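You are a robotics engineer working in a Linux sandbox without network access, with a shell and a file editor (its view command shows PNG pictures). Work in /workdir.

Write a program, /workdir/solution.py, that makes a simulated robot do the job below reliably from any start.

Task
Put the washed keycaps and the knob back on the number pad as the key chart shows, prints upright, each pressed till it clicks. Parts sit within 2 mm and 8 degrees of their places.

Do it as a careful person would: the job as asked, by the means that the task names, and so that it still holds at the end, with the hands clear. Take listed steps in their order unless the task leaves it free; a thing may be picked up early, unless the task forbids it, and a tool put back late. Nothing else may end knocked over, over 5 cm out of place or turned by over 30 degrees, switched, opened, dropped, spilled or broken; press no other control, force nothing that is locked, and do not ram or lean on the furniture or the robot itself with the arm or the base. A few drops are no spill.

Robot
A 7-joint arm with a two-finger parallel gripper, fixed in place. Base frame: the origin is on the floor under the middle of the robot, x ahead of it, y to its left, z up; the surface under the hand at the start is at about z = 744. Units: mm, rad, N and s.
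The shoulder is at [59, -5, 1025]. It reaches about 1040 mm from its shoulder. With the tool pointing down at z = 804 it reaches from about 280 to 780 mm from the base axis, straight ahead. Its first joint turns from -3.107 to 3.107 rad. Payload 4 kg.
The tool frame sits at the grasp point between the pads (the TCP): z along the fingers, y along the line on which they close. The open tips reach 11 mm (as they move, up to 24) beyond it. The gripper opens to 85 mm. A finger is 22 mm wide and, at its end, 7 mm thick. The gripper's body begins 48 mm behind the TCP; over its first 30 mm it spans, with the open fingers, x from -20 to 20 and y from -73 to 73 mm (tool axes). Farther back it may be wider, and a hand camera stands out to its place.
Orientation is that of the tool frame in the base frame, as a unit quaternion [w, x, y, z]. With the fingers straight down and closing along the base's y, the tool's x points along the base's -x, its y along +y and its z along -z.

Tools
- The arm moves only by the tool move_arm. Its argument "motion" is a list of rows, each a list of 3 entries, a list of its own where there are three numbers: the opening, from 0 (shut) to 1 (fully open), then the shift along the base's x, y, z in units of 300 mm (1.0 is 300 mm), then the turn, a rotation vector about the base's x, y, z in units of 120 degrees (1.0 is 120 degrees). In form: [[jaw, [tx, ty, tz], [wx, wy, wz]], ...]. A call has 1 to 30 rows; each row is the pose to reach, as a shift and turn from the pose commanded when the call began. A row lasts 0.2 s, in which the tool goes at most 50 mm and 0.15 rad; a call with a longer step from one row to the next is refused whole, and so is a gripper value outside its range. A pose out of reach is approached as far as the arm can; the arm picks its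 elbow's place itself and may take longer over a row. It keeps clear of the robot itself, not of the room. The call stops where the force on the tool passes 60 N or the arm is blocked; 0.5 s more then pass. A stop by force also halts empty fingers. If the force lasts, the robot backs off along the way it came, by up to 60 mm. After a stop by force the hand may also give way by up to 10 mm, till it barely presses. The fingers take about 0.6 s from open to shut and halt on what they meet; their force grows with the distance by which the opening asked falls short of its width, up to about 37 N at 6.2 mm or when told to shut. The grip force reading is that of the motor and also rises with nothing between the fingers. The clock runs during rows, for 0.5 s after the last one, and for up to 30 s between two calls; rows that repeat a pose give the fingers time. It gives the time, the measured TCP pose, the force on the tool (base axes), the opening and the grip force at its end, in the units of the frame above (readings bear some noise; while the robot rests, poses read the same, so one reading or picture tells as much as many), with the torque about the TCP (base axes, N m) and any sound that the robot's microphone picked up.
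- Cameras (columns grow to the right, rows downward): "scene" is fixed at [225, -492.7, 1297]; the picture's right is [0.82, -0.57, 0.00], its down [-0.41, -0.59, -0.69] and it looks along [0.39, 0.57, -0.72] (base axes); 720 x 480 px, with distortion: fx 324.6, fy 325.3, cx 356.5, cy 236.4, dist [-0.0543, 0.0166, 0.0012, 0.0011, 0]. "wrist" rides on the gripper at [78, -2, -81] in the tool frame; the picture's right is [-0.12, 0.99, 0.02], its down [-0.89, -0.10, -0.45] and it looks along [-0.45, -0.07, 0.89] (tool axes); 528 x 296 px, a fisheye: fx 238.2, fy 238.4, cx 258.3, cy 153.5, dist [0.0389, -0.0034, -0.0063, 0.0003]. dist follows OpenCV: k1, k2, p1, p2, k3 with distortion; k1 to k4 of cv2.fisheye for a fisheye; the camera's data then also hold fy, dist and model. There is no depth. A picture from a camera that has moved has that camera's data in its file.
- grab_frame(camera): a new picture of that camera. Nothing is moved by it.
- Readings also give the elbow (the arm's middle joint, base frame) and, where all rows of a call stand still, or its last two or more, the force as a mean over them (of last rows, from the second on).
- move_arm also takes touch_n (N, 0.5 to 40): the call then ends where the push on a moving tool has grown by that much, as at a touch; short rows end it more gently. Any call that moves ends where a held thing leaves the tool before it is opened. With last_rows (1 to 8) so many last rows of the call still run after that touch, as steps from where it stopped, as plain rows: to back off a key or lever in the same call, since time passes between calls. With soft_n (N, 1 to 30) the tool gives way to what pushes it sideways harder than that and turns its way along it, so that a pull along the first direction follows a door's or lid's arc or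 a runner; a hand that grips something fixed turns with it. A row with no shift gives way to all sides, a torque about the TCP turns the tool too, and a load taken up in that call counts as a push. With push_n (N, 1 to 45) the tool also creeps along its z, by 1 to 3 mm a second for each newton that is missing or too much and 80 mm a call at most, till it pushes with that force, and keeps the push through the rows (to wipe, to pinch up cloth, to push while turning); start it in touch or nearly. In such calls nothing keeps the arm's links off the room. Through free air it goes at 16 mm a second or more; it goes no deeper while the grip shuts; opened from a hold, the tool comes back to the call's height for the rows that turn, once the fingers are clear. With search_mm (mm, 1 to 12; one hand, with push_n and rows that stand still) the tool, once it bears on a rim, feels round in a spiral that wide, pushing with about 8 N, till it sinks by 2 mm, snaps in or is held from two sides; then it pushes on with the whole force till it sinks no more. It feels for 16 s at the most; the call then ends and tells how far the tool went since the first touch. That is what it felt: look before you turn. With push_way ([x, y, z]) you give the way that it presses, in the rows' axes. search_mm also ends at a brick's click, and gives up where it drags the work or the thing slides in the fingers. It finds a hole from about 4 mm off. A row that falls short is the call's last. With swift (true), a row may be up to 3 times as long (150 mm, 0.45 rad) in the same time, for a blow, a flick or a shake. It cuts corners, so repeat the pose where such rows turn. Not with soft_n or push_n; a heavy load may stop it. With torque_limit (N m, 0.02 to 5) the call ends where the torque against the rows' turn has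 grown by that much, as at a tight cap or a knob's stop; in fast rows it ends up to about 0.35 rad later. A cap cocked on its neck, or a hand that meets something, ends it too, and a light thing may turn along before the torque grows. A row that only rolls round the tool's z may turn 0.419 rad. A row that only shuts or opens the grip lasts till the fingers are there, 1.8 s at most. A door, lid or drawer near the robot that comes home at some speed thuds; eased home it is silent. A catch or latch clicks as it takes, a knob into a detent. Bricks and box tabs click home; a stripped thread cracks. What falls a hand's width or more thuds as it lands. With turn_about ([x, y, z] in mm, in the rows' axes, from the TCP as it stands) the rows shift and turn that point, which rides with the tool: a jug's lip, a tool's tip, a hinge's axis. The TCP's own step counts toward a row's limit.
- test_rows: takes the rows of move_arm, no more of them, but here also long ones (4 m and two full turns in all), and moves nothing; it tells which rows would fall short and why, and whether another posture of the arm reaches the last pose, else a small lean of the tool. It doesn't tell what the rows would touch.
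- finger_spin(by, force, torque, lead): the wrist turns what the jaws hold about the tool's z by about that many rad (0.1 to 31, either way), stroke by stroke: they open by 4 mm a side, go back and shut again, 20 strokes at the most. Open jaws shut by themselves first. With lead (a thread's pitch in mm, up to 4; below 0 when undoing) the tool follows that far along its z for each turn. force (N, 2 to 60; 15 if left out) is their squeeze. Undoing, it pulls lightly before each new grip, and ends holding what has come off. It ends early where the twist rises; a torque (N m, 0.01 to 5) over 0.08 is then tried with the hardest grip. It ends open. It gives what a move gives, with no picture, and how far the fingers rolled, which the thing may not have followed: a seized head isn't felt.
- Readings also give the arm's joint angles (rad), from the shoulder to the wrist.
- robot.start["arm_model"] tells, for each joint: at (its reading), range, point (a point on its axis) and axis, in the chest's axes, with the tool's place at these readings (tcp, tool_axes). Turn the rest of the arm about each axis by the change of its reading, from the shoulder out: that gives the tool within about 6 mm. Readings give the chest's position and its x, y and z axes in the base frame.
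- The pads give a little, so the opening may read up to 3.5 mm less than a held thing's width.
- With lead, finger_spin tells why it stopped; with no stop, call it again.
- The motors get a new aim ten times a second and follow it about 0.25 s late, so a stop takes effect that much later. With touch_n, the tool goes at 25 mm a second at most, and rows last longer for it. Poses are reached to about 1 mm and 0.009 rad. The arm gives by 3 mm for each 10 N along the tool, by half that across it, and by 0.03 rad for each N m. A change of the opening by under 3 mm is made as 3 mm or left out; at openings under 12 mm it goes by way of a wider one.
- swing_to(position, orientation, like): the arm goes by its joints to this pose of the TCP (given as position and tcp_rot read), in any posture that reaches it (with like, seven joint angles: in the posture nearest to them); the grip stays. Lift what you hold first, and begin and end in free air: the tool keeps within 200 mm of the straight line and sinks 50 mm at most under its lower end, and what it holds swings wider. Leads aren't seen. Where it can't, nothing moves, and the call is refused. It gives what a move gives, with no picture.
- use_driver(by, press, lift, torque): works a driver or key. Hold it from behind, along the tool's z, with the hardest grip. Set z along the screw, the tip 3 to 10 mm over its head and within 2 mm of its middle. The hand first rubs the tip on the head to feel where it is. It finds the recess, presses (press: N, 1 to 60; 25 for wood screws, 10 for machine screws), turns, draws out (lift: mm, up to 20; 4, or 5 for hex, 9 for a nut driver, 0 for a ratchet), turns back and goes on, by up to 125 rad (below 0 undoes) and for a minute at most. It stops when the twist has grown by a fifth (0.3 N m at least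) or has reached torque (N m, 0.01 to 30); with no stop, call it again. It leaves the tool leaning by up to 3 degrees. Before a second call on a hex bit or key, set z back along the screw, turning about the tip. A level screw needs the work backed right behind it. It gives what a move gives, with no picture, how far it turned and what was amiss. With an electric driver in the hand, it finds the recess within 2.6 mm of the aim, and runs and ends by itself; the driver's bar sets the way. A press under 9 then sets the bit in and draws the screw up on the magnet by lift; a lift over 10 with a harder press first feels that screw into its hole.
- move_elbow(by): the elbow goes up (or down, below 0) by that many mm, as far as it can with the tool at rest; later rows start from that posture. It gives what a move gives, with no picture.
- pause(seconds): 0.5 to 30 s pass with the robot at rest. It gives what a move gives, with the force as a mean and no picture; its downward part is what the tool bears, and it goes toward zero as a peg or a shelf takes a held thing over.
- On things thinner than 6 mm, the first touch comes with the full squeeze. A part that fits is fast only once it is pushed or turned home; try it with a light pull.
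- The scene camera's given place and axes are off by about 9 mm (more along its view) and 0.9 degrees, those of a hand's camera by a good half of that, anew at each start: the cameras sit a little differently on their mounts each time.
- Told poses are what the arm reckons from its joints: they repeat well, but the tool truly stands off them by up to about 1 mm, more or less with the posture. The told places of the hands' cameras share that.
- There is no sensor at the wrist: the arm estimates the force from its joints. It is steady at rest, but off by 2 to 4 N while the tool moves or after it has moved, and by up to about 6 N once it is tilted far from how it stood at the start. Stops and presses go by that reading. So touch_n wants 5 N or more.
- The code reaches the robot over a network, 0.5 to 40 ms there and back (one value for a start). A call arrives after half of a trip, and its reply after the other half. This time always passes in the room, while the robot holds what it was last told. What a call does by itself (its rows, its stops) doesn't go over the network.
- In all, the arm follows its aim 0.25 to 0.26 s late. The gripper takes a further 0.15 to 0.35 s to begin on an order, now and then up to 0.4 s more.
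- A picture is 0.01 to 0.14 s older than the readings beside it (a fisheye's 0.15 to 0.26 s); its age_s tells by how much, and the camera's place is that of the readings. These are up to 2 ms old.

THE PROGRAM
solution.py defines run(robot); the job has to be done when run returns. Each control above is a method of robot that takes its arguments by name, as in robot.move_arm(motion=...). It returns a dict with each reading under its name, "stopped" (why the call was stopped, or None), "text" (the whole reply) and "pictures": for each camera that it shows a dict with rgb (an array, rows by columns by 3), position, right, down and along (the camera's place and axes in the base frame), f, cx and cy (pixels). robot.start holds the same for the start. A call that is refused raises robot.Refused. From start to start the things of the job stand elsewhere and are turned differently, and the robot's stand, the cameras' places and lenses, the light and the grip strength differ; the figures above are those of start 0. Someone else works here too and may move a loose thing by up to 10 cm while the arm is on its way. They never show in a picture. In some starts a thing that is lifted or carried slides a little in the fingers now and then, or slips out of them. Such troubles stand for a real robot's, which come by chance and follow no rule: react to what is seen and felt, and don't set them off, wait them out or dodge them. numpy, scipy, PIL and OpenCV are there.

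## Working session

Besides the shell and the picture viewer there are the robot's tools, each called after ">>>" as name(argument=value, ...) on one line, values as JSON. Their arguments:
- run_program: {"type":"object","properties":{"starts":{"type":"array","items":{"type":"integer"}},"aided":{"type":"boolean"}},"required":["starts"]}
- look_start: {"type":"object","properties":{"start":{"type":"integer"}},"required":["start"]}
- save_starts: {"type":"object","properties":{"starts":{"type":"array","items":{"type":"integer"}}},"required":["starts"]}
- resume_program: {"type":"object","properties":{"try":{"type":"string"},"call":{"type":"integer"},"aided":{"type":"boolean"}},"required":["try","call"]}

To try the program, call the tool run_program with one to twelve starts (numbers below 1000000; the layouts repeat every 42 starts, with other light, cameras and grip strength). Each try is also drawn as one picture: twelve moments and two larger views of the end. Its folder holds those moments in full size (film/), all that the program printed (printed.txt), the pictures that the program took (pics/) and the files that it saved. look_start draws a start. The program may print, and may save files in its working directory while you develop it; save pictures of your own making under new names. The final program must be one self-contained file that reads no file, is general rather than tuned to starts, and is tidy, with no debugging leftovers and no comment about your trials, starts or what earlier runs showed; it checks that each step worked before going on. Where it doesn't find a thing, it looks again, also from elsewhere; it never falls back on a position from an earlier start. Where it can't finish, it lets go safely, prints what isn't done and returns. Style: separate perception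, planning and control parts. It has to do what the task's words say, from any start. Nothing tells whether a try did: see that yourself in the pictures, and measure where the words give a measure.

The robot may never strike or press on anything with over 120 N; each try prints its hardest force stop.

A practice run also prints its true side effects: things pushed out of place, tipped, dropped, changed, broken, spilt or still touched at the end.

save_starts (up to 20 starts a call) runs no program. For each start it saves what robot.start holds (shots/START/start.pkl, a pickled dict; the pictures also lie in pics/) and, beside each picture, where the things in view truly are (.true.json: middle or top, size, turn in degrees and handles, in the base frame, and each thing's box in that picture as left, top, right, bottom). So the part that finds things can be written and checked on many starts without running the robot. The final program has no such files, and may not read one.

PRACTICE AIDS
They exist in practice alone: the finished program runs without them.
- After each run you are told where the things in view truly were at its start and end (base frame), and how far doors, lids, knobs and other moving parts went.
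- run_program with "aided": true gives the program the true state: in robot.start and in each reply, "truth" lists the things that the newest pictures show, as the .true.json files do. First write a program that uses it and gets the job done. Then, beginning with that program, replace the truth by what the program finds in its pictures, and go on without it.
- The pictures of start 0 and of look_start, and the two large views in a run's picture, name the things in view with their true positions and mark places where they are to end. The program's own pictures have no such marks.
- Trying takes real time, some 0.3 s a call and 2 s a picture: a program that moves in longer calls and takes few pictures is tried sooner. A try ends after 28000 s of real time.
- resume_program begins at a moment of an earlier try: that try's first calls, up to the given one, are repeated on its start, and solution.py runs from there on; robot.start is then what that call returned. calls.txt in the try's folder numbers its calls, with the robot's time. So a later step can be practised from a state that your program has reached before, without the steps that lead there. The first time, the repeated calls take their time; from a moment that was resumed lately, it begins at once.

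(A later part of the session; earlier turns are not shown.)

```bash
cd /workdir && cat src/00_head.py src/10_view.py | cut -c1-200
```

```text
"""Put the keycaps and the knob back on the number pad.

Perception finds the mat, calibrates the hand camera on the pad's red stems and reads each cap by
fitting a model of its shape and print.  Planning chooses grips that the arm can reach at both ends.
Control takes a part by its top edge, sets it on its stem and presses it until it clicks.
Units are mm, rad and N in the base frame.
"""
from dataclasses import dataclass, replace
from functools import lru_cache
from itertools import product

import cv2
import numpy as np
from scipy import ndimage
from scipy.interpolate import CubicSpline
from scipy.optimize import least_squares, linear_sum_assignment
from scipy.spatial.transform import Rotation
from scipy.special import ndtr

DEG = np.pi / 180
UP = np.array([0.0, 0.0, 1.0])
ROUGH_TABLE_Z = 744.0

# The number pad at full size; its true scale is measured.  Pad axes: x to the right, y to the top row.
PITCH = 19.05
KEY_CHART = {  # print: column, row, width and height in key pitches
    "Num": (0, 0, 1, 1), "/": (1, 0, 1, 1), "x": (2, 0, 1, 1), "-": (3, 0, 1, 1),
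    "7": (0, 1, 1, 1), "8": (1, 1, 1, 1), "9": (2, 1, 1, 1), "+": (3, 1.5, 1, 2),
    "4": (0, 2, 1, 1), "5": (1, 2, 1, 1), "6": (2, 2, 1, 1),
    "1": (0, 3, 1, 1), "2": (1, 3, 1, 1), "3": (2, 3, 1, 1), "Enter": (3, 3.5, 1, 2),
    "0": (0.5, 4, 2, 1), ".": (2, 4, 1, 1),
}
KNOB, SOCKET = "knob", "socket"
SEATS = {name: ((col - 1.5) * PITCH, (2 - row) * PITCH) for name, (col, row, _, _) in KEY_CHART.items()}
SEATS[KNOB] = (26.0, 69.0)
STEM_Z = 22.4  # middle of a red stem, over the mat
CAP_FOOT, CAP_TOP, CAP_HEIGHT = 18.1, 14.7, 11.0
KNOB_FOOT, KNOB_TOP, KNOB_HEIGHT = 20.0, 18.7, 14.5
CAP_HOME_Z, KNOB_HOME_Z = 32.0, 33.0  # the tops of parts that have clicked home
CLICK_TRAVEL = 1.3
CASE = ((-46.0, -56.0, 0.0), (46.0, 86.0, 16.0))
KEY_FIELD = ((-36.0, -45.5, 0.0), (36.0, 45.5, 25.0))
BRACKETS = ((-51.0, -61.0, 0.0), (51.0, 91.0, 9.0))
SHAFT = ((22.0, 65.0, 0.0), (30.0, 73.0, 28.0))
PAD_BOXES = (BRACKETS, CASE, KEY_FIELD, SHAFT)
MAT_X, MAT_Y = (-329.0, 329.0), (-124.0, 154.0)

#PRINTS
# Finger axes are the tool's, with the origin between the finger tips.
TIP_REACH = 24.0  # from the TCP to the tips of nearly shut fingers
FULL_GAP, FINGER_HALF = 85.0, 11.0
FINGERS_DOWN = np.diag([1.0, -1.0, -1.0])


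def turn(vector):
    return Rotation.from_rotvec(vector).as_matrix()


def turn_z(angle):
    c, s = np.cos(angle), np.sin(angle)
    return np.array([[c, -s, 0.0], [s, c, 0.0], [0.0, 0.0, 1.0]])


def turn_between(start, end):
    return Rotation.from_matrix(end @ start.T).as_rotvec()


def way(angle):
    return np.array([np.cos(angle), np.sin(angle), 0.0])


def wrap(angle, period=2 * np.pi):
    return (angle + period / 2) % period - period / 2


def at_height(point, z):
    return np.array([point[0], point[1], z])


def level_distance(a, b):
    return float(np.hypot(a[0] - b[0], a[1] - b[1]))


@dataclass
class Pose:
    """Where the finger tips are, and the tool's axes.  The camera stands out along the tool's x."""
    tip: np.ndarray
    axes: np.ndarray

    @classmethod
    def of(cls, tip, heading, lean=(0, 0, 0)):
        return cls(np.asarray(tip, float), turn(lean) @ turn_z(heading) @ FINGERS_DOWN)

    @property
    def lean(self):
        axis = np.cross(-UP, self.axes[:, 2])
        return axis / (np.linalg.norm(axis) + 1e-12) * np.arccos(np.clip(-self.axes[2, 2], -1, 1))

    @property
    def heading(self):
        camera_side = turn(-self.lean) @ self.axes[:, 0]
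        return float(np.arctan2(camera_side[1], camera_side[0]))

    @property
    def tcp(self):
        return self.tip - TIP_REACH * self.axes[:, 2]

    def world(self, points):
        return np.asarray(points, float) @ self.axes.T + self.tip

    def local(self, points):
        return (np.asarray(points, float) - self.tip) @ self.axes

    def moved(self, shift=(0, 0, 0), twist=(0, 0, 0)):
        return Pose(self.tip + shift, turn(twist) @ self.axes)

    def at_height(self, z):
        return Pose(at_height(self.tip, z), self.axes)


def box_corners(box):
    return np.stack(np.meshgrid(*np.transpose(box)), -1).reshape(-1, 3)


def least_distance(beyond):
    """The least distance of points from a box, given how far each is beyond its faces along each axis."""
    return float((np.linalg.norm(np.maximum(beyond, 0), axis=-1) + np.minimum(beyond.max(-1), 0)).min())


def box_distance(points, box):
    return least_distance(np.maximum(np.array(box[0]) - points, points - np.array(box[1])))


def drawn_back(gap):
    """How far the finger tips draw back at an opening."""
    return 57.5 - np.sqrt(57.5 ** 2 - (gap / 2 - 5.5) ** 2)


@lru_cache(maxsize=None)
def hand_blocks(gap):
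    """Points on the blocks that make up the fingers and the gripper's body, in finger axes."""
    def block(step, *spans):
        ticks = [np.linspace(low, high, 2 + int((high - low) / step)) for low, high in spans]
        return np.stack(np.meshgrid(*ticks), -1).reshape(-1, 3)

    inner = gap / 2
    finger = [block(4, (-FINGER_HALF, FINGER_HALF), (inner, inner + 7.5), (-38, 0)),
              block(6, (-8, 8), (inner + 7, inner + 15), (-38, -16)),
              block(8, (-20, 20), (inner + 1, inner + 34), (-60, -38)),
              block(12, (-20, 20), (0, 73), (-84, -62))]
    return [points * [1, side, 1] - drawn_back(gap) * UP for points in finger for side in (1, -1)]


# ======================================================================================================
# Perception
# ======================================================================================================

class View:
    """A picture with its camera.  `mount` corrects the told place and axes (shift and turn in camera axes)."""

    def __init__(self, picture, mount=(0.0,) * 6):
        self.rgb = np.asarray(picture["rgb"], np.float32)
        self.focal = np.array([picture["f"], picture.get("fy", picture["f"])])
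        self.middle = np.array([picture["cx"], picture["cy"]])
        self.dist = np.asarray(picture.get("dist", np.zeros(5)), float)
        self.fisheye = picture.get("model") == "fisheye"
        self.told_place = np.asarray(picture["position"], float)
        axes = np.array([picture["right"], picture["down"], picture["along"]], float).T
        self.told_axes = Rotation.from_matrix(axes).as_matrix()
        self.clear = np.ones(self.rgb.shape[:2], bool)
        self.correct(mount)

    def correct(self, mount):
        self.place = self.told_place + self.told_axes @ np.asarray(mount[:3])
        self.axes = self.told_axes @ turn(mount[3:])
        return self

    def in_axes_of(self, pose):
        self.place, self.axes = pose.local(self.place), pose.axes.T @ self.axes
        return self

    def _stretch(self, square):
        k = self.dist
        if self.fisheye:
            return 1 + square * (k[0] + square * (k[1] + square * (k[2] + square * k[3])))
        square = np.minimum(square, 3.0)
        return 1 + square * (k[0] + square * (k[1] + square * k[4]))

    def project(self, points):
        local = (np.asarray(points, float) - self.place) @ self.axes
        off_axis = np.hypot(local[..., 0], local[..., 1]) + 1e-9
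        if self.fisheye:
            radius = np.minimum(np.arctan2(off_axis, local[..., 2]), 1.45)
        else:
            radius = off_axis / np.maximum(local[..., 2], 1.0)
        radius = radius * self._stretch(radius ** 2)
        return local[..., :2] * (radius / off_axis)[..., None] * self.focal + self.middle

    def rays(self, pixels):
        flat = (np.asarray(pixels, float) - self.middle) / self.focal
        seen = np.linalg.norm(flat, axis=-1) + 1e-9
        radius = seen
        for _ in range(8):
            radius = seen / self._stretch(np.minimum(radius ** 2, 2.1))
        angle = radius if self.fisheye else np.arctan(radius)
        return np.concatenate([flat * (np.sin(angle) / seen)[..., None], np.cos(angle)[..., None]], -1) @ self.axes.T

    def on_level(self, pixels, z):
        rays = self.rays(pixels)
        return self.place + rays * ((z - self.place[2]) / np.minimum(rays[..., 2], -1e-3))[..., None]

    def sample(self, image, points):
        """The values of an image of this view at a grid of points; 0 outside the picture."""
        pixels = np.clip(self.project(points), -99, 9999).astype(np.float32)
        return cv2.remap(image.astype(np.float32), pixels[..., 0], pixels[..., 1], cv2.INTER_LINEAR)

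    def outline(self, points):
        """The mask of the pixels that a convex body covers."""
        corners = cv2.convexHull(np.int32(np.round(self.project(points) * 16)))
        return cv2.fillConvexPoly(np.zeros(self.clear.shape, np.uint8), corners, 1, shift=4) > 0

    def hide_hand(self, pose, gap):
        """Leave out the pixels that show the hand or lie outside the lens's circle."""
        rows, columns = np.indices(self.clear.shape)
        self.clear = np.hypot(columns - self.middle[0], rows - self.middle[1]) < 0.47 * self.clear.shape[1]
        for points in hand_blocks(round(gap, 1)):
            self.clear &= ~ndimage.binary_dilation(self.outline(pose.world(points)), iterations=2)
        return self

    def blueness(self, blur=1.0):
        smooth = cv2.GaussianBlur(self.rgb, (0, 0), blur)
        return np.log((smooth[..., 2] + 4) / (smooth[..., 0] + 4))


def level_grid(middle, half, step):
    ticks = np.arange(-half, half + step / 2, step)
    x, y = np.meshgrid(ticks, ticks)
    return np.stack([x, y, np.zeros_like(x)], -1) + middle


def guess_pad_places(view, step=5.0):
    """Where the pad may be, the likeliest first: the widest gap in each large blue patch at table height."""
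    grid = level_grid((ROUGH_TABLE_Z + 10) * UP, 1150, step)
    blueness = view.sample(view.blueness() + 9, grid) - 9
    guesses = []
    for level in np.arange(-0.2, 0.8, 0.1):
        blue = ndimage.binary_opening(blueness > level, iterations=2)
        labels, count = ndimage.label(blue)
        for label in range(1, count + 1):
            patch = labels == label
            if not 30000 < patch.sum() * step ** 2 < 260000:
                continue
            outline = cv2.convexHull(np.argwhere(patch)[:, ::-1].astype(np.int32))
            hull = cv2.fillConvexPoly(np.zeros(blue.shape, np.uint8), outline, 1) > 0
            depth = ndimage.gaussian_filter(ndimage.distance_transform_edt(hull & ~blue) * step, 3)
            has_gap = 20 < depth.max() < 60
            place = grid[np.unravel_index(depth.argmax(), depth.shape)] if has_gap else grid[hull].mean(0)
            if 300 < np.hypot(*place[:2]) < 900:
                merit = np.median(blueness[patch]) + 2 * patch.sum() / hull.sum() + has_gap * depth.max() / 30
                guesses.append((merit, at_height(place, ROUGH_TABLE_Z)))
    places = []
    for _, place in sorted(guesses, key=lambda guess: -guess[0]):
        if all(level_distance(place, other) > 80 for other in places):
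            places.append(place)
    return places
```

```bash
cd /workdir && cat src/20_pad.py src/30_parts.py
```

```text
@dataclass
class Pad:
    """The number pad: the point on the mat under the middle of its keys, its turn and its scale."""
    origin: np.ndarray
    yaw: float
    scale: float

    @property
    def axes(self):
        return turn_z(self.yaw)

    def world(self, points):
        return np.asarray(points, float) * self.scale @ self.axes.T + self.origin

    def local(self, points):
        return (np.asarray(points, float) - self.origin) @ self.axes / self.scale

    def inside_mat(self, points):
        """How far inside the mat's rim points lie."""
        x, y = np.moveaxis(self.local(points)[..., :2], -1, 0)
        return np.min([x - MAT_X[0], MAT_X[1] - x, y - MAT_Y[0], MAT_Y[1] - y], axis=0)

    def beside_case(self, point):
        """How far from the pad's case a point lies, seen from above."""
        return max(box_distance(at_height(self.local(point), 0), CASE), 0)

    def stems(self, names=KEY_CHART):
        return self.world(np.reshape([(*SEATS[name], STEM_Z) for name in names], (-1, 3)))


def red_spots(view):
    """The middles of the small red spots in a view, in pixels."""
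    smooth = cv2.GaussianBlur(view.rgb, (0, 0), 0.7)
    red = (smooth[..., 0] - smooth[..., 1:].max(-1)) / (smooth[..., 0] + 10)
    cast = cv2.medianBlur(np.uint8(np.clip(red * 200 + 100, 0, 255)), 25) / 200 - 0.5
    red = (red - cast) / (1 - cast) * view.clear
    labels, count = ndimage.label(red > 0.3)
    sizes = np.bincount(labels.ravel(), minlength=count + 1)
    cut = set(labels[~ndimage.binary_erosion(view.clear, iterations=2)])
    chosen = [label for label in range(1, count + 1) if 4 <= sizes[label] <= 250 and label not in cut]
    weight = np.clip((red - 0.15) / 0.3, 0, 1)
    middles = ndimage.center_of_mass(weight, ndimage.grey_dilation(labels, 3), chosen)
    return np.reshape(middles, (-1, 2))[:, ::-1]


def find_pad(view, mat_z):
    """Match the pattern of the bare stems to the red spots of one view; None if it isn't there."""
    spots = view.on_level(red_spots(view), mat_z + STEM_Z) @ [1, 1j, 0]
    model = np.array([complex(*SEATS[name]) for name in KEY_CHART])
    best, best_merit = None, 11.0
    for a, b in np.argwhere(np.triu(abs(abs(spots[:, None] - spots) / PITCH - 1) < 0.25)):
        for i, j in np.argwhere(abs(abs(model[:, None] - model) - PITCH) < 0.1):
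            factor = (spots[b] - spots[a]) / (model[j] - model[i])
            misses = abs((model - model[i])[:, None] * factor + spots[a] - spots)
            merit = np.clip(1 - (misses.min(1) / 6) ** 2, 0, 1).sum()
            if merit > best_merit:
                found = misses.min(1) < 6
                best, best_merit = np.polyfit(model[found], spots[misses.argmin(1)[found]], 1), merit
    if best is None:
        return None
    return Pad(np.array([best[1].real, best[1].imag, mat_z]), float(np.angle(best[0])), abs(best[0]))


def match_stems(view, stems, within):
    """Which of these stems the view shows within some mm of where they are expected, and at which pixels."""
    pixels = red_spots(view)
    if not len(pixels) or not len(stems):
        return np.zeros(0, int), np.zeros((0, 2))
    misses = np.linalg.norm(stems[:, None] - view.on_level(pixels, stems[0, 2]), axis=-1)
    found = np.flatnonzero(misses.min(1) < within)
    return found, pixels[misses.argmin(1)[found]]


def calibrate(views, pad, felt_z=None):
    """Solve for the pad and the hand camera's mount together; None if the views disagree.

    Each view may stand a little off its told place.  `felt_z` is the mat's height as the fingers found it.
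    """
    sightings = []
    for view in views:
        rough = find_pad(view, pad.origin[2])
        if rough is not None:
            sightings.append((view, *match_stems(view, rough.stems(), 3.0)))
    if len(sightings) < len(views) - 2:
        return None

    def misses(x):
        stems, mount, strays = Pad(x[:3], x[3], x[4]).stems(), x[5:11], x[11:].reshape(-1, 3)
        seen = [(view.correct(mount).project(stems[found] + stray) - pixels).ravel() / 0.15
                for (view, found, pixels), stray in zip(sightings, strays)]
        felt = [] if felt_z is None else [(x[2] - felt_z) / 0.05]
        return np.concatenate(seen + [mount[:3] / 8, mount[3:] / (0.8 * DEG), strays.ravel() / 0.3, felt])

    first = np.r_[pad.origin, pad.yaw, pad.scale, np.zeros(6 + 3 * len(sightings))]
    result = least_squares(misses, first, loss="soft_l1", f_scale=2, x_scale="jac")
    log('calib', len(sightings), result.x[:3], round(result.x[3] / DEG, 2), round(result.x[4], 4), result.x[5:8], result.x[8:11] / DEG, 'res', np.percentile(abs(result.fun), 90).round(2), abs(result.x[11:]).max().round(2)) #DEV
    if np.percentile(abs(result.fun), 90) > 5 or abs(result.x[11:]).max() > 2.5:
        return None
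    return Pad(result.x[:3], result.x[3], result.x[4]), result.x[5:11]


@dataclass
class Part:
    """A cap or the knob: the middle of its top and its axes (x to the print's right, y to its top, z out)."""
    name: str
    top: np.ndarray
    axes: np.ndarray
    scale: float
    misfit: float = 0.0  # the share of its pixels' variance that the model leaves unexplained
    ink: float = 0.0  # log of the factor by which the print lowers that share
    lead: float = 1.0  # log of the factor by which the next best reading is worse
    vague: bool = False  # it is only known where it lies, not how

    @property
    def yaw(self):
        return float(np.arctan2(self.axes[1, 0] - self.axes[0, 1], self.axes[0, 0] + self.axes[1, 1]))

    @property
    def tilt(self):
        return float(np.arccos(np.clip(self.axes[2, 2], -1, 1)))

    @property
    def height(self):
        return (KNOB_HEIGHT if self.name == KNOB else CAP_HEIGHT) * self.scale

    @property
    def middle(self):
        return self.top - self.axes[:, 2] * self.height / 2

    @property
    def side_tilt(self):
        """Its tilt when it lies on a side."""
        return np.pi / 2 + np.arctan((self.size(self.height) - self.size(0))[0] / 2 / self.height)

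    def size(self, depth):
        """Its widths along its x and y at some depth under its top."""
        if self.name == KNOB:
            return np.interp(depth, [0, self.height], [KNOB_TOP, KNOB_FOOT]) * np.full(2, self.scale)
        side = np.interp(depth, [0, self.height], [CAP_TOP, CAP_FOOT])
        return (side + (np.array(KEY_CHART[self.name][2:]) - 1) * PITCH) * self.scale

    def ring(self, depth):
        """The corners of its outline at some depth under its top, counterclockwise."""
        if self.name == KNOB:
            corners = np.array([way(angle)[:2] for angle in np.arange(16) * np.pi / 8])
        else:
            corners = np.array([[1, -1], [1, 1], [-1, 1], [-1, -1]])
        return self.top + corners * self.size(depth) / 2 @ self.axes[:, :2].T - depth * self.axes[:, 2]

    def corners(self):
        return np.vstack([self.ring(0), self.ring(self.height)])

    def faces(self):
        """The corners of its top and foot, and of its sides, counterclockwise as seen from outside."""
        top, foot = self.ring(0), self.ring(self.height)
        return np.stack([top, foot[::-1]]), np.stack([top, foot, np.roll(foot, -1, 0), np.roll(top, -1, 0)], 1)

    def distance(self, points):
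        """How near these points come to it; below 0 if one is inside."""
        local = (points - self.top) @ self.axes
        half = self.size(-local[:, 2:]) / 2
        return least_distance(np.c_[abs(local[:, :2]) - half, abs(local[:, 2] + self.height / 2) - self.height / 2])

    def moved(self, shift=(0, 0, 0), twist=(0, 0, 0)):
        return replace(self, top=self.top + shift, axes=turn(twist) @ self.axes)

    def resting(self, spot, axes):
        """The same part with these axes, its middle over a spot and its lowest corner level with it."""
        part = replace(self, top=spot + axes[:, 2] * self.height / 2, axes=axes)
        return part.moved((spot[2] - part.corners()[:, 2].min()) * UP)


def home_pose(pad, name, proud=0.0):
    """A part as it sits when it has clicked home, or that many mm over it."""
    top = pad.world([*SEATS[name], KNOB_HOME_Z if name == KNOB else CAP_HOME_Z])
    return Part(name, top + proud * UP, pad.axes, pad.scale)


@lru_cache(maxsize=None)
def print_image(name, blur_tenths):
    """A cap's print at ten pixels a mm, with the middle of the top at (100, 100) and its y along the rows."""
    image = np.zeros((804, 804), np.uint8)
    width, strokes = PRINTS[name]
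    for stroke in strokes.split("|"):
        points = np.array([point.split(",") for point in stroke.split()], float)
        curve = CubicSpline(np.linspace(0, 1, len(points)), points)(np.linspace(0, 1, 60))
        cv2.polylines(image, [np.int32(np.round(curve * 40 + 401.5))], False, 255, round(width * 40))
    image = cv2.resize(image.astype(np.float32) / 255, (201, 201), interpolation=cv2.INTER_AREA)
    return cv2.GaussianBlur(image, (0, 0), blur_tenths)


class Patch:
    """The pixels around a part.  A pose is judged by how well flat faces and ink explain the steps between them."""
    BLUR = 0.75
    STEP = 3
    POWER = 1.5

    def __init__(self, view, points, margin):
        self.view = view
        inside = view.outline(points)
        self.pixel_mm = np.linalg.norm(points.mean(0) - view.place) / view.focal[0]
        near = (cv2.distanceTransform(np.uint8(~inside), cv2.DIST_L2, 3) <= margin / self.pixel_mm) & view.clear
        whole = cv2.contourArea(cv2.convexHull(np.float32(view.project(points))))
        self.shown = (inside & view.clear).sum() / max(whole, inside.sum(), 1)
        pixels = np.argwhere(near)[:, ::-1]
        self.rays = view.rays(pixels)
        x, y = ((pixels - view.project(points.mean(0))) * self.pixel_mm / 10).T
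        self.ramps = np.stack([np.ones_like(x), x, y, x * x, x * y, y * y], 1)
        index = np.where(near, np.cumsum(near).reshape(near.shape) - 1, -1)
        pairs = np.hstack([[grid[self.STEP:].ravel(), grid[:-self.STEP].ravel()] for grid in (index, index.T)])
        self.pairs = pairs[:, pairs.min(0) >= 0]
        self.steps = self._steps(100 / self.POWER * ((view.rgb[near].astype(float) + 5) / 100) ** self.POWER)

    def _steps(self, values):
        return values[self.pairs[0]] - values[self.pairs[1]]

    def _cover(self, faces):
        """How much of each pixel each face covers; nothing if it is turned away."""
        spokes = faces - self.view.place
        normals = np.cross(np.roll(spokes, -1, 1), spokes)
        normals *= self.view.focal[0] / self.BLUR / np.linalg.norm(normals, axis=-1, keepdims=True)
        between_opposite_edges = np.maximum(sum(np.split(ndtr(normals @ self.rays.T), 2, axis=1)) - 1, 0)
        return (between_opposite_edges.prod(1) if faces.shape[1] == 4 else between_opposite_edges.min(1)).T

    def _mark(self, name, middle, part):
        rays, eye = self.rays @ part.axes, (self.view.place - middle) @ part.axes
        spots = (eye[:2] + rays[:, :2] * abs(eye[2] / np.maximum(abs(rays[:, 2:]), 0.05))) / part.scale * 10 + 100
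        return ndimage.map_coordinates(print_image(name, round(self.BLUR * self.pixel_mm * 10)), spots.T[::-1], order=1)

    def layers(self, part, inked):
        ends, sides = (self._cover(faces) for faces in part.faces())
        if (self.view.place - part.top) @ part.axes[:, 2] < 0:
            ink = ends[:, 1] * self._mark(SOCKET, part.top - part.height * part.axes[:, 2], part)
        else:
            ink = ends[:, 0] * (self._mark(part.name, part.top, part) if inked and part.name != KNOB else 0)
        end = ends.sum(1, keepdims=True)
        body = end + sides.sum(1, keepdims=True)
        return np.hstack([ink[:, None], end * self.ramps, sides, body * self.ramps[:, 1:], self.ramps[:, 1:]])

    def misses(self, part, inked=True):
        """What the layers leave unexplained when each has its best colour."""
        layers = self._steps(self.layers(part, inked))
        paints = np.linalg.solve(layers.T @ layers + 0.3 * np.eye(layers.shape[1]), layers.T @ self.steps)
        return (self.steps - layers @ paints).ravel()

    def error(self, part, inked=True):
        return float(np.mean(self.misses(part, inked) ** 2))


def fit_part(patches, part, inked=True, rounds=8):
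    """Shift and turn a part on its level till it best explains the patches."""
    def misses(pose):
        return np.concatenate([patch.misses(pose, inked) for patch in patches])

    def stepped(amounts):
        return part.moved(at_height(amounts, 0), amounts[2] / 10 * UP)

    now = misses(part)
    for _ in range(rounds):
        slopes = np.stack([(misses(stepped(nudge)) - now) / 0.03 for nudge in 0.03 * np.eye(3)], 1)
        step = -np.linalg.solve(slopes.T @ slopes + np.eye(3), slopes.T @ now)
        step /= max(1.0, abs(step).max())
        tried = [(pose, misses(pose)) for pose in (stepped(step), stepped(2.5 * step))]
        pose, then = min(tried, key=lambda option: option[1] @ option[1])
        if then @ then >= now @ now:
            break
        part, now = pose, then
        if abs(step).max() < 0.01:
            break
    contrast = sum(np.sum(patch.steps ** 2) for patch in patches)
    blank = np.concatenate([patch.misses(part, inked=False) for patch in patches])
    return replace(part, misfit=float(now @ now / contrast), ink=float(np.log(blank @ blank / (now @ now))))


GOLDEN = -0.75  # the knob is less blue than this
LEGIBLE = 0.28  # the least `ink` of a real print


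def disc(width):
    return cv2.getStructuringElement(cv2.MORPH_ELLIPSE, (width, width))


def seen_from_above(view, mask, grid):
    steep = np.linalg.norm((grid - view.place)[..., :2], axis=-1) < 1.3 * (view.place[2] - grid[..., 2])
    return (view.sample(mask, grid) > 0.99) & steep


def part_sized(mask, grid):
    """The patches of a mask that may be a part or two, each as its points of the grid."""
    labels, count = ndimage.label(ndimage.binary_opening(mask, disc(7)))
    blobs = [grid[labels == label] for label in range(1, count + 1)]
    return [blob for blob in blobs if 120 < len(blob) < 1800]


def find_blobs(view, pad, middle, half):
    """Patches whose colour stands out from the mat or table around them."""
    grid = level_grid(at_height(middle, pad.origin[2] + CAP_HEIGHT / 2), half, 1.0)
    usable = view.clear & ~view.outline(pad.world(box_corners(CASE))) & ~view.outline(home_pose(pad, KNOB).corners())
    usable &= ~view.outline(pad.world(box_corners(KEY_FIELD) * [1.03, 1.03, 1.3]))
    seen = seen_from_above(view, usable, grid) & (abs(pad.inside_mat(grid)) > 7) & (pad.local(grid)[..., 1] < MAT_Y[1])
    blueness = view.sample(view.blueness(), grid)
    extremes = np.indices(seen.shape).sum(0) % 2 * 18 - 9  # they cancel in a median
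    blobs = []
    for surface in (seen & (pad.inside_mat(grid) > 0), seen & (pad.inside_mat(grid) < 0)):
        ground = cv2.medianBlur(np.uint8(np.clip(np.where(surface, blueness, extremes) * 80 + 128, 0, 255)), 71) / 80 - 1.6
        blobs += part_sized(ndimage.binary_fill_holes((abs(blueness - ground) > 0.17) & surface), grid)
    return blobs


def find_changes(old, new, pad):
    """Patches on and around the pad in which two views from the same place differ, the largest first."""
    grid = level_grid(pad.world([0, 15, KEY_FIELD[1][2]]), 110, 1.0)
    seen = seen_from_above(old, old.clear, grid) & seen_from_above(new, new.clear, grid)
    before, after = (np.log(view.sample(cv2.GaussianBlur(view.rgb, (0, 0), 0.8), grid) + 25) for view in (old, new))
    after -= np.median((after - before)[seen], axis=0)
    beyond = np.maximum(after - cv2.dilate(before, disc(3)), cv2.erode(before, disc(3)) - after)
    vanished = np.maximum(before - cv2.dilate(after, disc(3)), cv2.erode(after, disc(3)) - before)
    changed = (np.maximum(beyond, vanished).max(-1) > 0.13) & seen
    return sorted(part_sized(ndimage.binary_fill_holes(ndimage.binary_closing(changed, disc(9))), grid), key=len)[::-1]


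def long_way(blob):
    """A blob's variance along its longest direction, and that direction's angle."""
    spread, directions = np.linalg.eigh(np.cov(blob[:, :2].T))
    return spread[1], np.arctan2(directions[1, 1], directions[0, 1])


def vague_part(name, view, blob, floor_z, scale):
    """A part that stands for a blob, turned as the blob's edges run."""
    down, across = np.gradient(ndimage.gaussian_filter(view.sample(view.rgb.mean(-1), level_grid(blob.mean(0), 11, 0.5)), 1))
    slopes = across + 1j * down
    yaw = np.angle(np.sum(slopes ** 4 / (abs(slopes) ** 2 + 1))) / 4
    part = Part(name, blob.mean(0), np.eye(3), scale, vague=True)
    if np.ptp(part.size(0)) > 1:
        yaw = long_way(blob)[1] + part.size(0).argmax() * np.pi / 2
    middle = view.on_level(view.project(blob.mean(0)), floor_z + part.height / 2)
    return part.resting(at_height(middle, floor_z), turn_z(yaw))


def best_fit(patches, parts, **how):
    return min((fit_part(patches, part, **how) for part in parts), key=lambda fit: fit.misfit)


def read_print(patch, shapes):
    """Try each print each way round on the fitted shapes, and return the best reading."""
    readings = []
    for shape, name, quarter in product(shapes, KEY_CHART, range(4)):
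        part = replace(shape, name=name, axes=shape.axes @ turn_z(quarter * np.pi / 2))
        if np.allclose(np.roll(part.size(0), quarter), shape.size(0)):
            readings.append(part)
    fits = [fit_part([patch], part, rounds=4) for part in sorted(readings, key=patch.error)[:6]]
    best, second = sorted(fits, key=lambda fit: fit.misfit)[:2]
    return replace(best, lead=float(np.log(second.misfit / best.misfit)))


def identify(view, blob, pad):
    """The upright part that explains a blob on the mat; None if none does or the view cuts it off."""
    def shape(name, yaws):
        parts = [home_pose(pad, name).resting(at_height(blob.mean(0), pad.origin[2]), turn_z(yaw)) for yaw in yaws]
        return best_fit([patch], parts, inked=False)

    patch = Patch(view, blob, 3.0)
    spread, direction = long_way(blob)
    shapes = [shape("5", np.array([0, 30, 60]) * DEG)] if spread < 75 else []
    part = read_print(patch, shapes + ([shape("0", [direction])] if spread > 50 else []))
    if part.ink < LEGIBLE:
        if spread > 75 or np.percentile(view.sample(view.blueness(), blob[None]), 25) > GOLDEN:
            return None
        part = shape(KNOB, [0])
    overturned = fit_part([patch], part.resting(at_height(part.top, pad.origin[2]), part.axes @ FINGERS_DOWN), rounds=4)
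    upright = overturned.ink < LEGIBLE or overturned.misfit > part.misfit
    return part if upright and part.misfit < 0.5 and Patch(view, part.corners(), 0).shown > 0.93 else None


def parts_of(view, blob, pad):
    """The upright parts in a blob: one, or one at either end if two lie side by side."""
    parts = [identify(view, blob, pad)]
    if parts[0] is None:
        blob = blob[np.argsort(blob @ way(long_way(blob)[1]))]
        ends = [end[:area] for area in (300, 620) for end in (blob, blob[::-1]) if len(blob) > area + 200]
        parts = [identify(view, end, pad) for end in ends]
    return sorted((part for part in parts if part is not None), key=lambda part: -part.misfit)


def resting_pose(views, rough, pad):
    """How a part lies on the mat, on whichever face; None if the views don't show it there."""
    spot = at_height(rough.middle, pad.origin[2])
    leans = [(0, 0, 0), (np.pi, 0, 0), (rough.side_tilt, 0, 0), (0, rough.side_tilt, 0)]
    fits = [replace(rough, vague=False).resting(spot, turn_z(yaw * DEG) @ rough.axes @ turn(lean))
            for lean in leans for yaw in range(0, 360, 30)]
    patches = [Patch(view, rough.corners(), 7.0) for view in views]
    patches = [patch for patch in patches if patch.shown > 0.9]
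    if not patches:
        return None
    fits = sorted((fit_part(patches[:1], fit, rounds=5) for fit in fits), key=lambda fit: fit.misfit)
    part = best_fit(patches, fits[:16])
    if part.name == KNOB and part.tilt > 3 and part.ink < LEGIBLE:
        part = fit_part(patches, part.resting(at_height(part.top, spot[2]), np.eye(3)))
    return part


def track_part(view, part, within):
    """Fit a part that lies within some mm of a known pose; None if the view hardly shows it."""
    patch = Patch(view, part.corners(), within + 1)
    if patch.shown < 0.6:
        return None
    part = min((part.moved(shift) for shift in level_grid(np.zeros(3), within, 1.5).reshape(-1, 3)), key=patch.error)
    for _ in range(2):
        part = fit_part([Patch(view, part.corners(), 1.2)], part)
    return part
```

>>> run_program(starts=[3,4,7,9,10,11], aided=true)

```text
start 3: the program ran to its end; ended at 2072 s after 1161 calls; force stops 0; side effects: none; picture: runs/013_start3/film.png
truly, at the start (base frame, mm): keycap middle [780.0, -237.0, 745.0], turned 105.0 degrees; keycap middle [641.0, -247.0, 745.0], turned 100.0 degrees; keycap middle [668.0, 20.0, 745.0], turned 18.0 degrees; keycap middle [588.0, 12.0, 745.0], turned 145.0 degrees; long keycap middle [649.0, -168.0, 745.0], turned 42.0 degrees; long keycap middle [730.0, -213.0, 745.0], turned 32.0 degrees; wide keycap middle [792.0, -162.0, 745.0], turned -154.0 degrees; keycap middle [745.0, 55.0, 745.0], turned -43.0 degrees; keycap middle [665.0, 171.0, 745.0], turned -59.0 degrees; keycap middle [772.0, -302.0, 745.0], turned -36.0 degrees; keycap middle [617.0, 93.0, 745.0], turned -149.0 degrees; keycap middle [661.0, -287.0, 745.0], turned 13.0 degrees; keycap middle [698.0, -298.0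, 745.0], turned 41.0 degrees; keycap middle [689.0, -168.0, 745.0], turned -66.0 degrees; keycap middle [729.0, 88.0, 745.0], turned -8.0 degrees; keycap middle [592.0, 224.0, 745.0], turned -136.0 degrees
truly, at the end (base frame, mm): keycap middle [761.0, -205.0, 745.0], turned 139.0 degrees; keycap middle [718.0, -59.0, 766.0], turned -84.0 degrees; keycap middle [675.0, 39.0, 745.0], turned 33.0 degrees; keycap middle [721.0, -96.0, 766.0], turned -84.0 degrees; long keycap middle [693.0, -99.0, 766.0], turned -84.0 degrees; long keycap middle [655.0, -103.0, 766.0], turned -84.0 degrees; wide keycap middle [641.0, -57.0, 766.0], turned -85.0 degrees; keycap middle [644.0, -85.0, 766.0], turned -85.0 degrees; keycap middle [659.0, -45.0, 766.0], turned -85.0 degrees; keycap middle [661.0, -64.0, 766.0], turned -84.0 degrees; keycap middle [670.0, -177.0, 759.0], turned -84.0 degrees; keycap middle [668.0, -180.0, 745.0], turned -76.0 degrees; keycap middle [680.0, -62.0, 766.0], turned -84.0 degrees; keycap middle [682.0, -81.0, 766.0], turned -84.0 degrees; keycap middle [697.0, -42.0, 766.0], turned -85.0 degrees; keycap middle [651.0, 27.0, 748.0], turned -73.0 degrees
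Not done: ['x', 'Num', '4', '8', '3']
[51 80s p19] DROP - [-4.7 15.7 69.3]
[55 87s p20] HEIGHT - -2.3130646691354286
[55 87s p20] MISSET -
[76 126s p25] NOGRIP - [ 0.2  0.1 -0.1]

start 4: the program ran to its end; ended at 1076 s after 683 calls; force stops 0; side effects: none; picture: runs/013_start4/film.png
truly, at the start (base frame, mm): keycap middle [121.0, -666.0, 758.0], turned -93.0 degrees; keycap middle [383.0, -527.0, 758.0], turned -86.0 degrees; keycap middle [103.0, -583.0, 758.0], turned -142.0 degrees; keycap middle [217.0, -581.0, 758.0], turned 133.0 degrees; long keycap middle [220.0, -657.0, 758.0], turned 149.0 degrees; long keycap middle [146.0, -613.0, 758.0], turned -79.0 degrees; wide keycap middle [172.0, -504.0, 758.0], turned -65.0 degrees; keycap middle [496.0, -493.0, 758.0], turned 17.0 degrees; keycap middle [454.0, -619.0, 758.0], turned 168.0 degrees; keycap middle [389.0, -456.0, 758.0], turned 122.0 degrees; keycap middle [463.0, -539.0, 758.0], turned -107.0 degrees; keycap middle [518.0, -429.0, 758.0], turned 26.0 degrees; keycap middle [170.0, -674.0, 758.0], turned -63.0 degrees; keycap middle [422.0, -482.0, 758.0], turned 14.0 degrees; keycap middle [413.0, -589.0, 758.0], turned 160.0 degrees; keycap middle [88.0, -528.0, 758.0], turned -130.0 degrees
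truly, at the end (base frame, mm): 
Not done: ['0', '2']
[51 77s p19] DROP - [60.1 17.7 69.8]
[53 79s p20] MISSET -
[236 376s p51] DROP 4 [-56.  -11.1  70. ]
[238 378s p52] MISSET 4

start 7: the program ran to its end; ended at 1179 s after 791 calls; force stops 0; side effects: none; picture: runs/013_start7/film.png
truly, at the start (base frame, mm): keycap middle [707.0, -108.0, 743.0], turned 85.0 degrees; keycap middle [527.0, -339.0, 743.0], turned -75.0 degrees; keycap middle [666.0, -371.0, 743.0], turned 108.0 degrees; keycap middle [504.0, -382.0, 743.0], turned -80.0 degrees; long keycap middle [550.0, -263.0, 743.0], turned -148.0 degrees; long keycap middle [658.0, -296.0, 743.0], turned 55.0 degrees; wide keycap middle [606.0, -339.0, 743.0], turned -117.0 degrees; keycap middle [590.0, -15.0, 743.0], turned -111.0 degrees; keycap middle [587.0, -87.0, 743.0], turned -148.0 degrees; keycap middle [634.0, -388.0, 743.0], turned 113.0 degrees; keycap middle [590.0, -296.0, 743.0], turned 164.0 degrees; keycap middle [677.0, 31.0, 743.0], turned 37.0 degrees; keycap middle [664.0, -101.0, 743.0], turned -151.0 degrees; keycap middle [585.0, -382.0, 743.0], turned 60.0 degrees; keycap middle [655.0, -55.0, 743.0], turned -68.0 degrees; keycap middle [615.0, 50.0, 743.0], turned 107.0 degrees
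truly, at the end (base frame, mm): keycap middle [658.0, -169.0, 767.0], turned -103.0 degrees; keycap middle [654.0, -187.0, 767.0], turned -103.0 degrees; keycap middle [650.0, -205.0, 767.0], turned -103.0 degrees; keycap middle [646.0, -223.0, 767.0], turned -103.0 degrees; long keycap middle [619.0, -217.0, 766.0], turned -103.0 degrees; long keycap middle [584.0, -209.0, 764.0], turned -103.0 degrees; wide keycap middle [585.0, -162.0, 764.0], turned -103.0 degrees; keycap middle [579.0, -189.0, 764.0], turned -103.0 degrees; keycap middle [605.0, -157.0, 765.0], turned -103.0 degrees; keycap middle [601.0, -175.0, 765.0], turned -103.0 degrees; keycap middle [597.0, -193.0, 765.0], turned -103.0 degrees; keycap middle [623.0, -161.0, 765.0], turned -103.0 degrees; keycap middle [619.0, -179.0, 765.0], turned -103.0 degrees; keycap middle [615.0, -197.0, 765.0], turned -103.0 degrees; keycap middle [640.0, -165.0, 766.0], turned -103.0 degrees; keycap middle [636.0, -183.0, 766.0], turned -103.0 degrees
Not done: ['knob']
[119 193s p30] DROP x [19.3 37.  70.2]
[121 194s p31] MISSET x
[165 258s p40] DROP / [50.8  7.4 70.2]
[167 260s p41] MISSET /

start 9: the program ran to its end; ended at 2112 s after 1222 calls; force stops 0; side effects: none; picture: runs/013_start9/film.png
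truly, at the start (base frame, mm): keycap middle [700.0, 248.0, 751.0], turned -36.0 degrees; keycap middle [745.0, -163.0, 751.0], turned 111.0 degrees; keycap middle [655.0, -143.0, 751.0], turned -1.0 degrees; keycap middle [701.0, 313.0, 751.0], turned -19.0 degrees; long keycap middle [731.0, -101.0, 751.0], turned 98.0 degrees; long keycap middle [765.0, -31.0, 751.0], turned -71.0 degrees; wide keycap middle [624.0, -67.0, 751.0], turned -149.0 degrees; keycap middle [697.0, -43.0, 751.0], turned 156.0 degrees; keycap middle [809.0, -51.0, 751.0], turned 111.0 degrees; keycap middle [638.0, 167.0, 751.0], turned 65.0 degrees; keycap middle [600.0, 145.0, 751.0], turned 120.0 degrees; keycap middle [553.0, 203.0, 751.0], turned 42.0 degrees; keycap middle [662.0, -82.0, 751.0], turned 109.0 degrees; keycap middle [640.0, 290.0, 751.0], turned -123.0 degrees; keycap middle [632.0, 209.0, 751.0], turned -134.0 degrees; keycap middle [716.0, 175.0, 751.0], turned 82.0 degrees
truly, at the end (base frame, mm): keycap middle [671.0, 183.0, 751.0], turned -141.0 degrees; keycap middle [672.0, 130.0, 772.0], turned -77.0 degrees; keycap middle [676.0, 111.0, 772.0], turned -77.0 degrees; keycap middle [681.0, 93.0, 772.0], turned -76.0 degrees; long keycap middle [653.0, 86.0, 772.0], turned -77.0 degrees; long keycap middle [617.0, 77.0, 772.0], turned -77.0 degrees; wide keycap middle [596.0, 121.0, 772.0], turned -77.0 degrees; keycap middle [603.0, 94.0, 772.0], turned -77.0 degrees; keycap middle [612.0, 135.0, 772.0], turned -77.0 degrees; keycap middle [617.0, 116.0, 772.0], turned -76.0 degrees; keycap middle [621.0, 98.0, 772.0], turned -77.0 degrees; keycap middle [631.0, 139.0, 772.0], turned -77.0 degrees; keycap middle [635.0, 121.0, 772.0], turned -77.0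 degrees; keycap middle [640.0, 102.0, 772.0], turned -77.0 degrees; keycap middle [649.0, 143.0, 772.0], turned -77.0 degrees; keycap middle [637.0, 171.0, 751.0], turned -151.0 degrees
Not done: ['Num', '8', 'knob']
[48 74s p19] NOGRIP - [0.  0.1 0.3]
[93 143s p28] DROP + [24.2 19.1 69.8]
[95 146s p29] MISSET +
[101 161s p30] STOPPED stopped in row 1: the held thing left the tool; the commanded pose is now the

start 10: the program ran to its end; ended at 1212 s after 787 calls; force stops 0; side effects: none; picture: runs/013_start10/film.png
truly, at the start (base frame, mm): keycap middle [101.0, -697.0, 743.0], turned -161.0 degrees; keycap middle [430.0, -614.0, 743.0], turned 49.0 degrees; keycap middle [140.0, -665.0, 743.0], turned -98.0 degrees; keycap middle [453.0, -528.0, 743.0], turned -157.0 degrees; long keycap middle [174.0, -513.0, 743.0], turned -89.0 degrees; long keycap middle [206.0, -643.0, 743.0], turned -51.0 degrees; wide keycap middle [159.0, -605.0, 743.0], turned -159.0 degrees; keycap middle [93.0, -534.0, 743.0], turned 176.0 degrees; keycap middle [126.0, -547.0, 743.0], turned -170.0 degrees; keycap middle [375.0, -500.0, 743.0], turned 99.0 degrees; keycap middle [499.0, -438.0, 743.0], turned 26.0 degrees; keycap middle [426.0, -453.0, 743.0], turned -59.0 degrees; keycap middle [495.0, -510.0, 743.0], turned -137.0 degrees; keycap middle [199.0, -570.0, 743.0], turned -172.0 degrees; keycap middle [411.0, -543.0, 743.0], turned 90.0 degrees; keycap middle [100.0, -599.0, 743.0], turned -19.0 degrees
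truly, at the end (base frame, mm): keycap middle [326.0, -589.0, 763.0], turned -168.0 degrees; keycap middle [308.0, -593.0, 763.0], turned -168.0 degrees; keycap middle [290.0, -596.0, 763.0], turned -168.0 degrees; keycap middle [272.0, -600.0, 763.0], turned -168.0 degrees; long keycap middle [266.0, -573.0, 763.0], turned -168.0 degrees; long keycap middle [259.0, -538.0, 763.0], turned -168.0 degrees; wide keycap middle [159.0, -600.0, 743.0], turned 12.0 degrees; keycap middle [275.0, -525.0, 763.0], turned -170.0 degrees; keycap middle [314.0, -535.0, 763.0], turned -168.0 degrees; keycap middle [296.0, -539.0, 763.0], turned -168.0 degrees; keycap middle [278.0, -543.0, 763.0], turned -168.0 degrees; keycap middle [318.0, -553.0, 763.0], turned -168.0 degrees; keycap middle [300.0, -557.0, 763.0], turned -168.0 degrees; keycap middle [282.0, -561.0, 763.0], turned -168.0 degrees; keycap middle [322.0, -571.0, 763.0], turned -168.0 degrees; keycap middle [304.0, -575.0, 763.0], turned -168.0 degrees
Not done: ['0']
[70 102s p22] DROP + [41.2  1.4 69.7]
[72 106s p23] MISSET +
[123 186s p31] DROP x [46.5 48.7 70.1]
[125 188s p32] MISSET x

start 11: the program ran to its end; ended at 937 s after 616 calls; force stops 0; side effects: none; picture: runs/013_start11/film.png
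truly, at the start (base frame, mm): keycap middle [681.0, -168.0, 743.0], turned -36.0 degrees; keycap middle [608.0, -278.0, 743.0], turned -176.0 degrees; keycap middle [689.0, -300.0, 743.0], turned 130.0 degrees; keycap middle [748.0, 184.0, 743.0], turned -44.0 degrees; long keycap middle [763.0, -140.0, 743.0], turned -65.0 degrees; long keycap middle [608.0, -161.0, 743.0], turned 95.0 degrees; wide keycap middle [681.0, -233.0, 743.0], turned -112.0 degrees; keycap middle [676.0, 60.0, 743.0], turned -86.0 degrees; keycap middle [750.0, 58.0, 743.0], turned 27.0 degrees; keycap middle [753.0, -283.0, 743.0], turned 131.0 degrees; keycap middle [690.0, 115.0, 743.0], turned -156.0 degrees; keycap middle [613.0, -215.0, 743.0], turned -7.0 degrees; keycap middle [756.0, -223.0, 743.0], turned 51.0 degrees; keycap middle [582.0, 99.0, 743.0], turned -89.0 degrees; keycap middle [684.0, 175.0, 743.0], turned -54.0 degrees; keycap middle [592.0, 49.0, 743.0], turned 18.0 degrees
truly, at the end (base frame, mm): keycap middle [710.0, -32.0, 764.0], turned -86.0 degrees; keycap middle [712.0, -51.0, 764.0], turned -86.0 degrees; keycap middle [713.0, -70.0, 764.0], turned -86.0 degrees; keycap middle [714.0, -89.0, 764.0], turned -86.0 degrees; long keycap middle [686.0, -91.0, 764.0], turned -86.0 degrees; long keycap middle [648.0, -93.0, 764.0], turned -86.0 degrees; wide keycap middle [635.0, -47.0, 764.0], turned -86.0 degrees; keycap middle [637.0, -75.0, 764.0], turned -86.0 degrees; keycap middle [654.0, -36.0, 764.0], turned -86.0 degrees; keycap middle [655.0, -55.0, 764.0], turned -86.0 degrees; keycap middle [755.0, 32.0, 743.0], turned 18.0 degrees; keycap middle [672.0, -35.0, 764.0], turned -86.0 degrees; keycap middle [674.0, -54.0, 764.0], turned -86.0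 degrees; keycap middle [675.0, -73.0, 764.0], turned -86.0 degrees; keycap middle [691.0, -33.0, 764.0], turned -86.0 degrees; keycap middle [693.0, -52.0, 764.0], turned -86.0 degrees
Not done: ['3', 'knob']
[108 180s p28] DROP x [15.9 42.9 69.3]
[110 181s p29] MISSET x
[201 324s p44] DROP 5 [52.4 26.2 69. ]
[203 327s p45] MISSET 5
```

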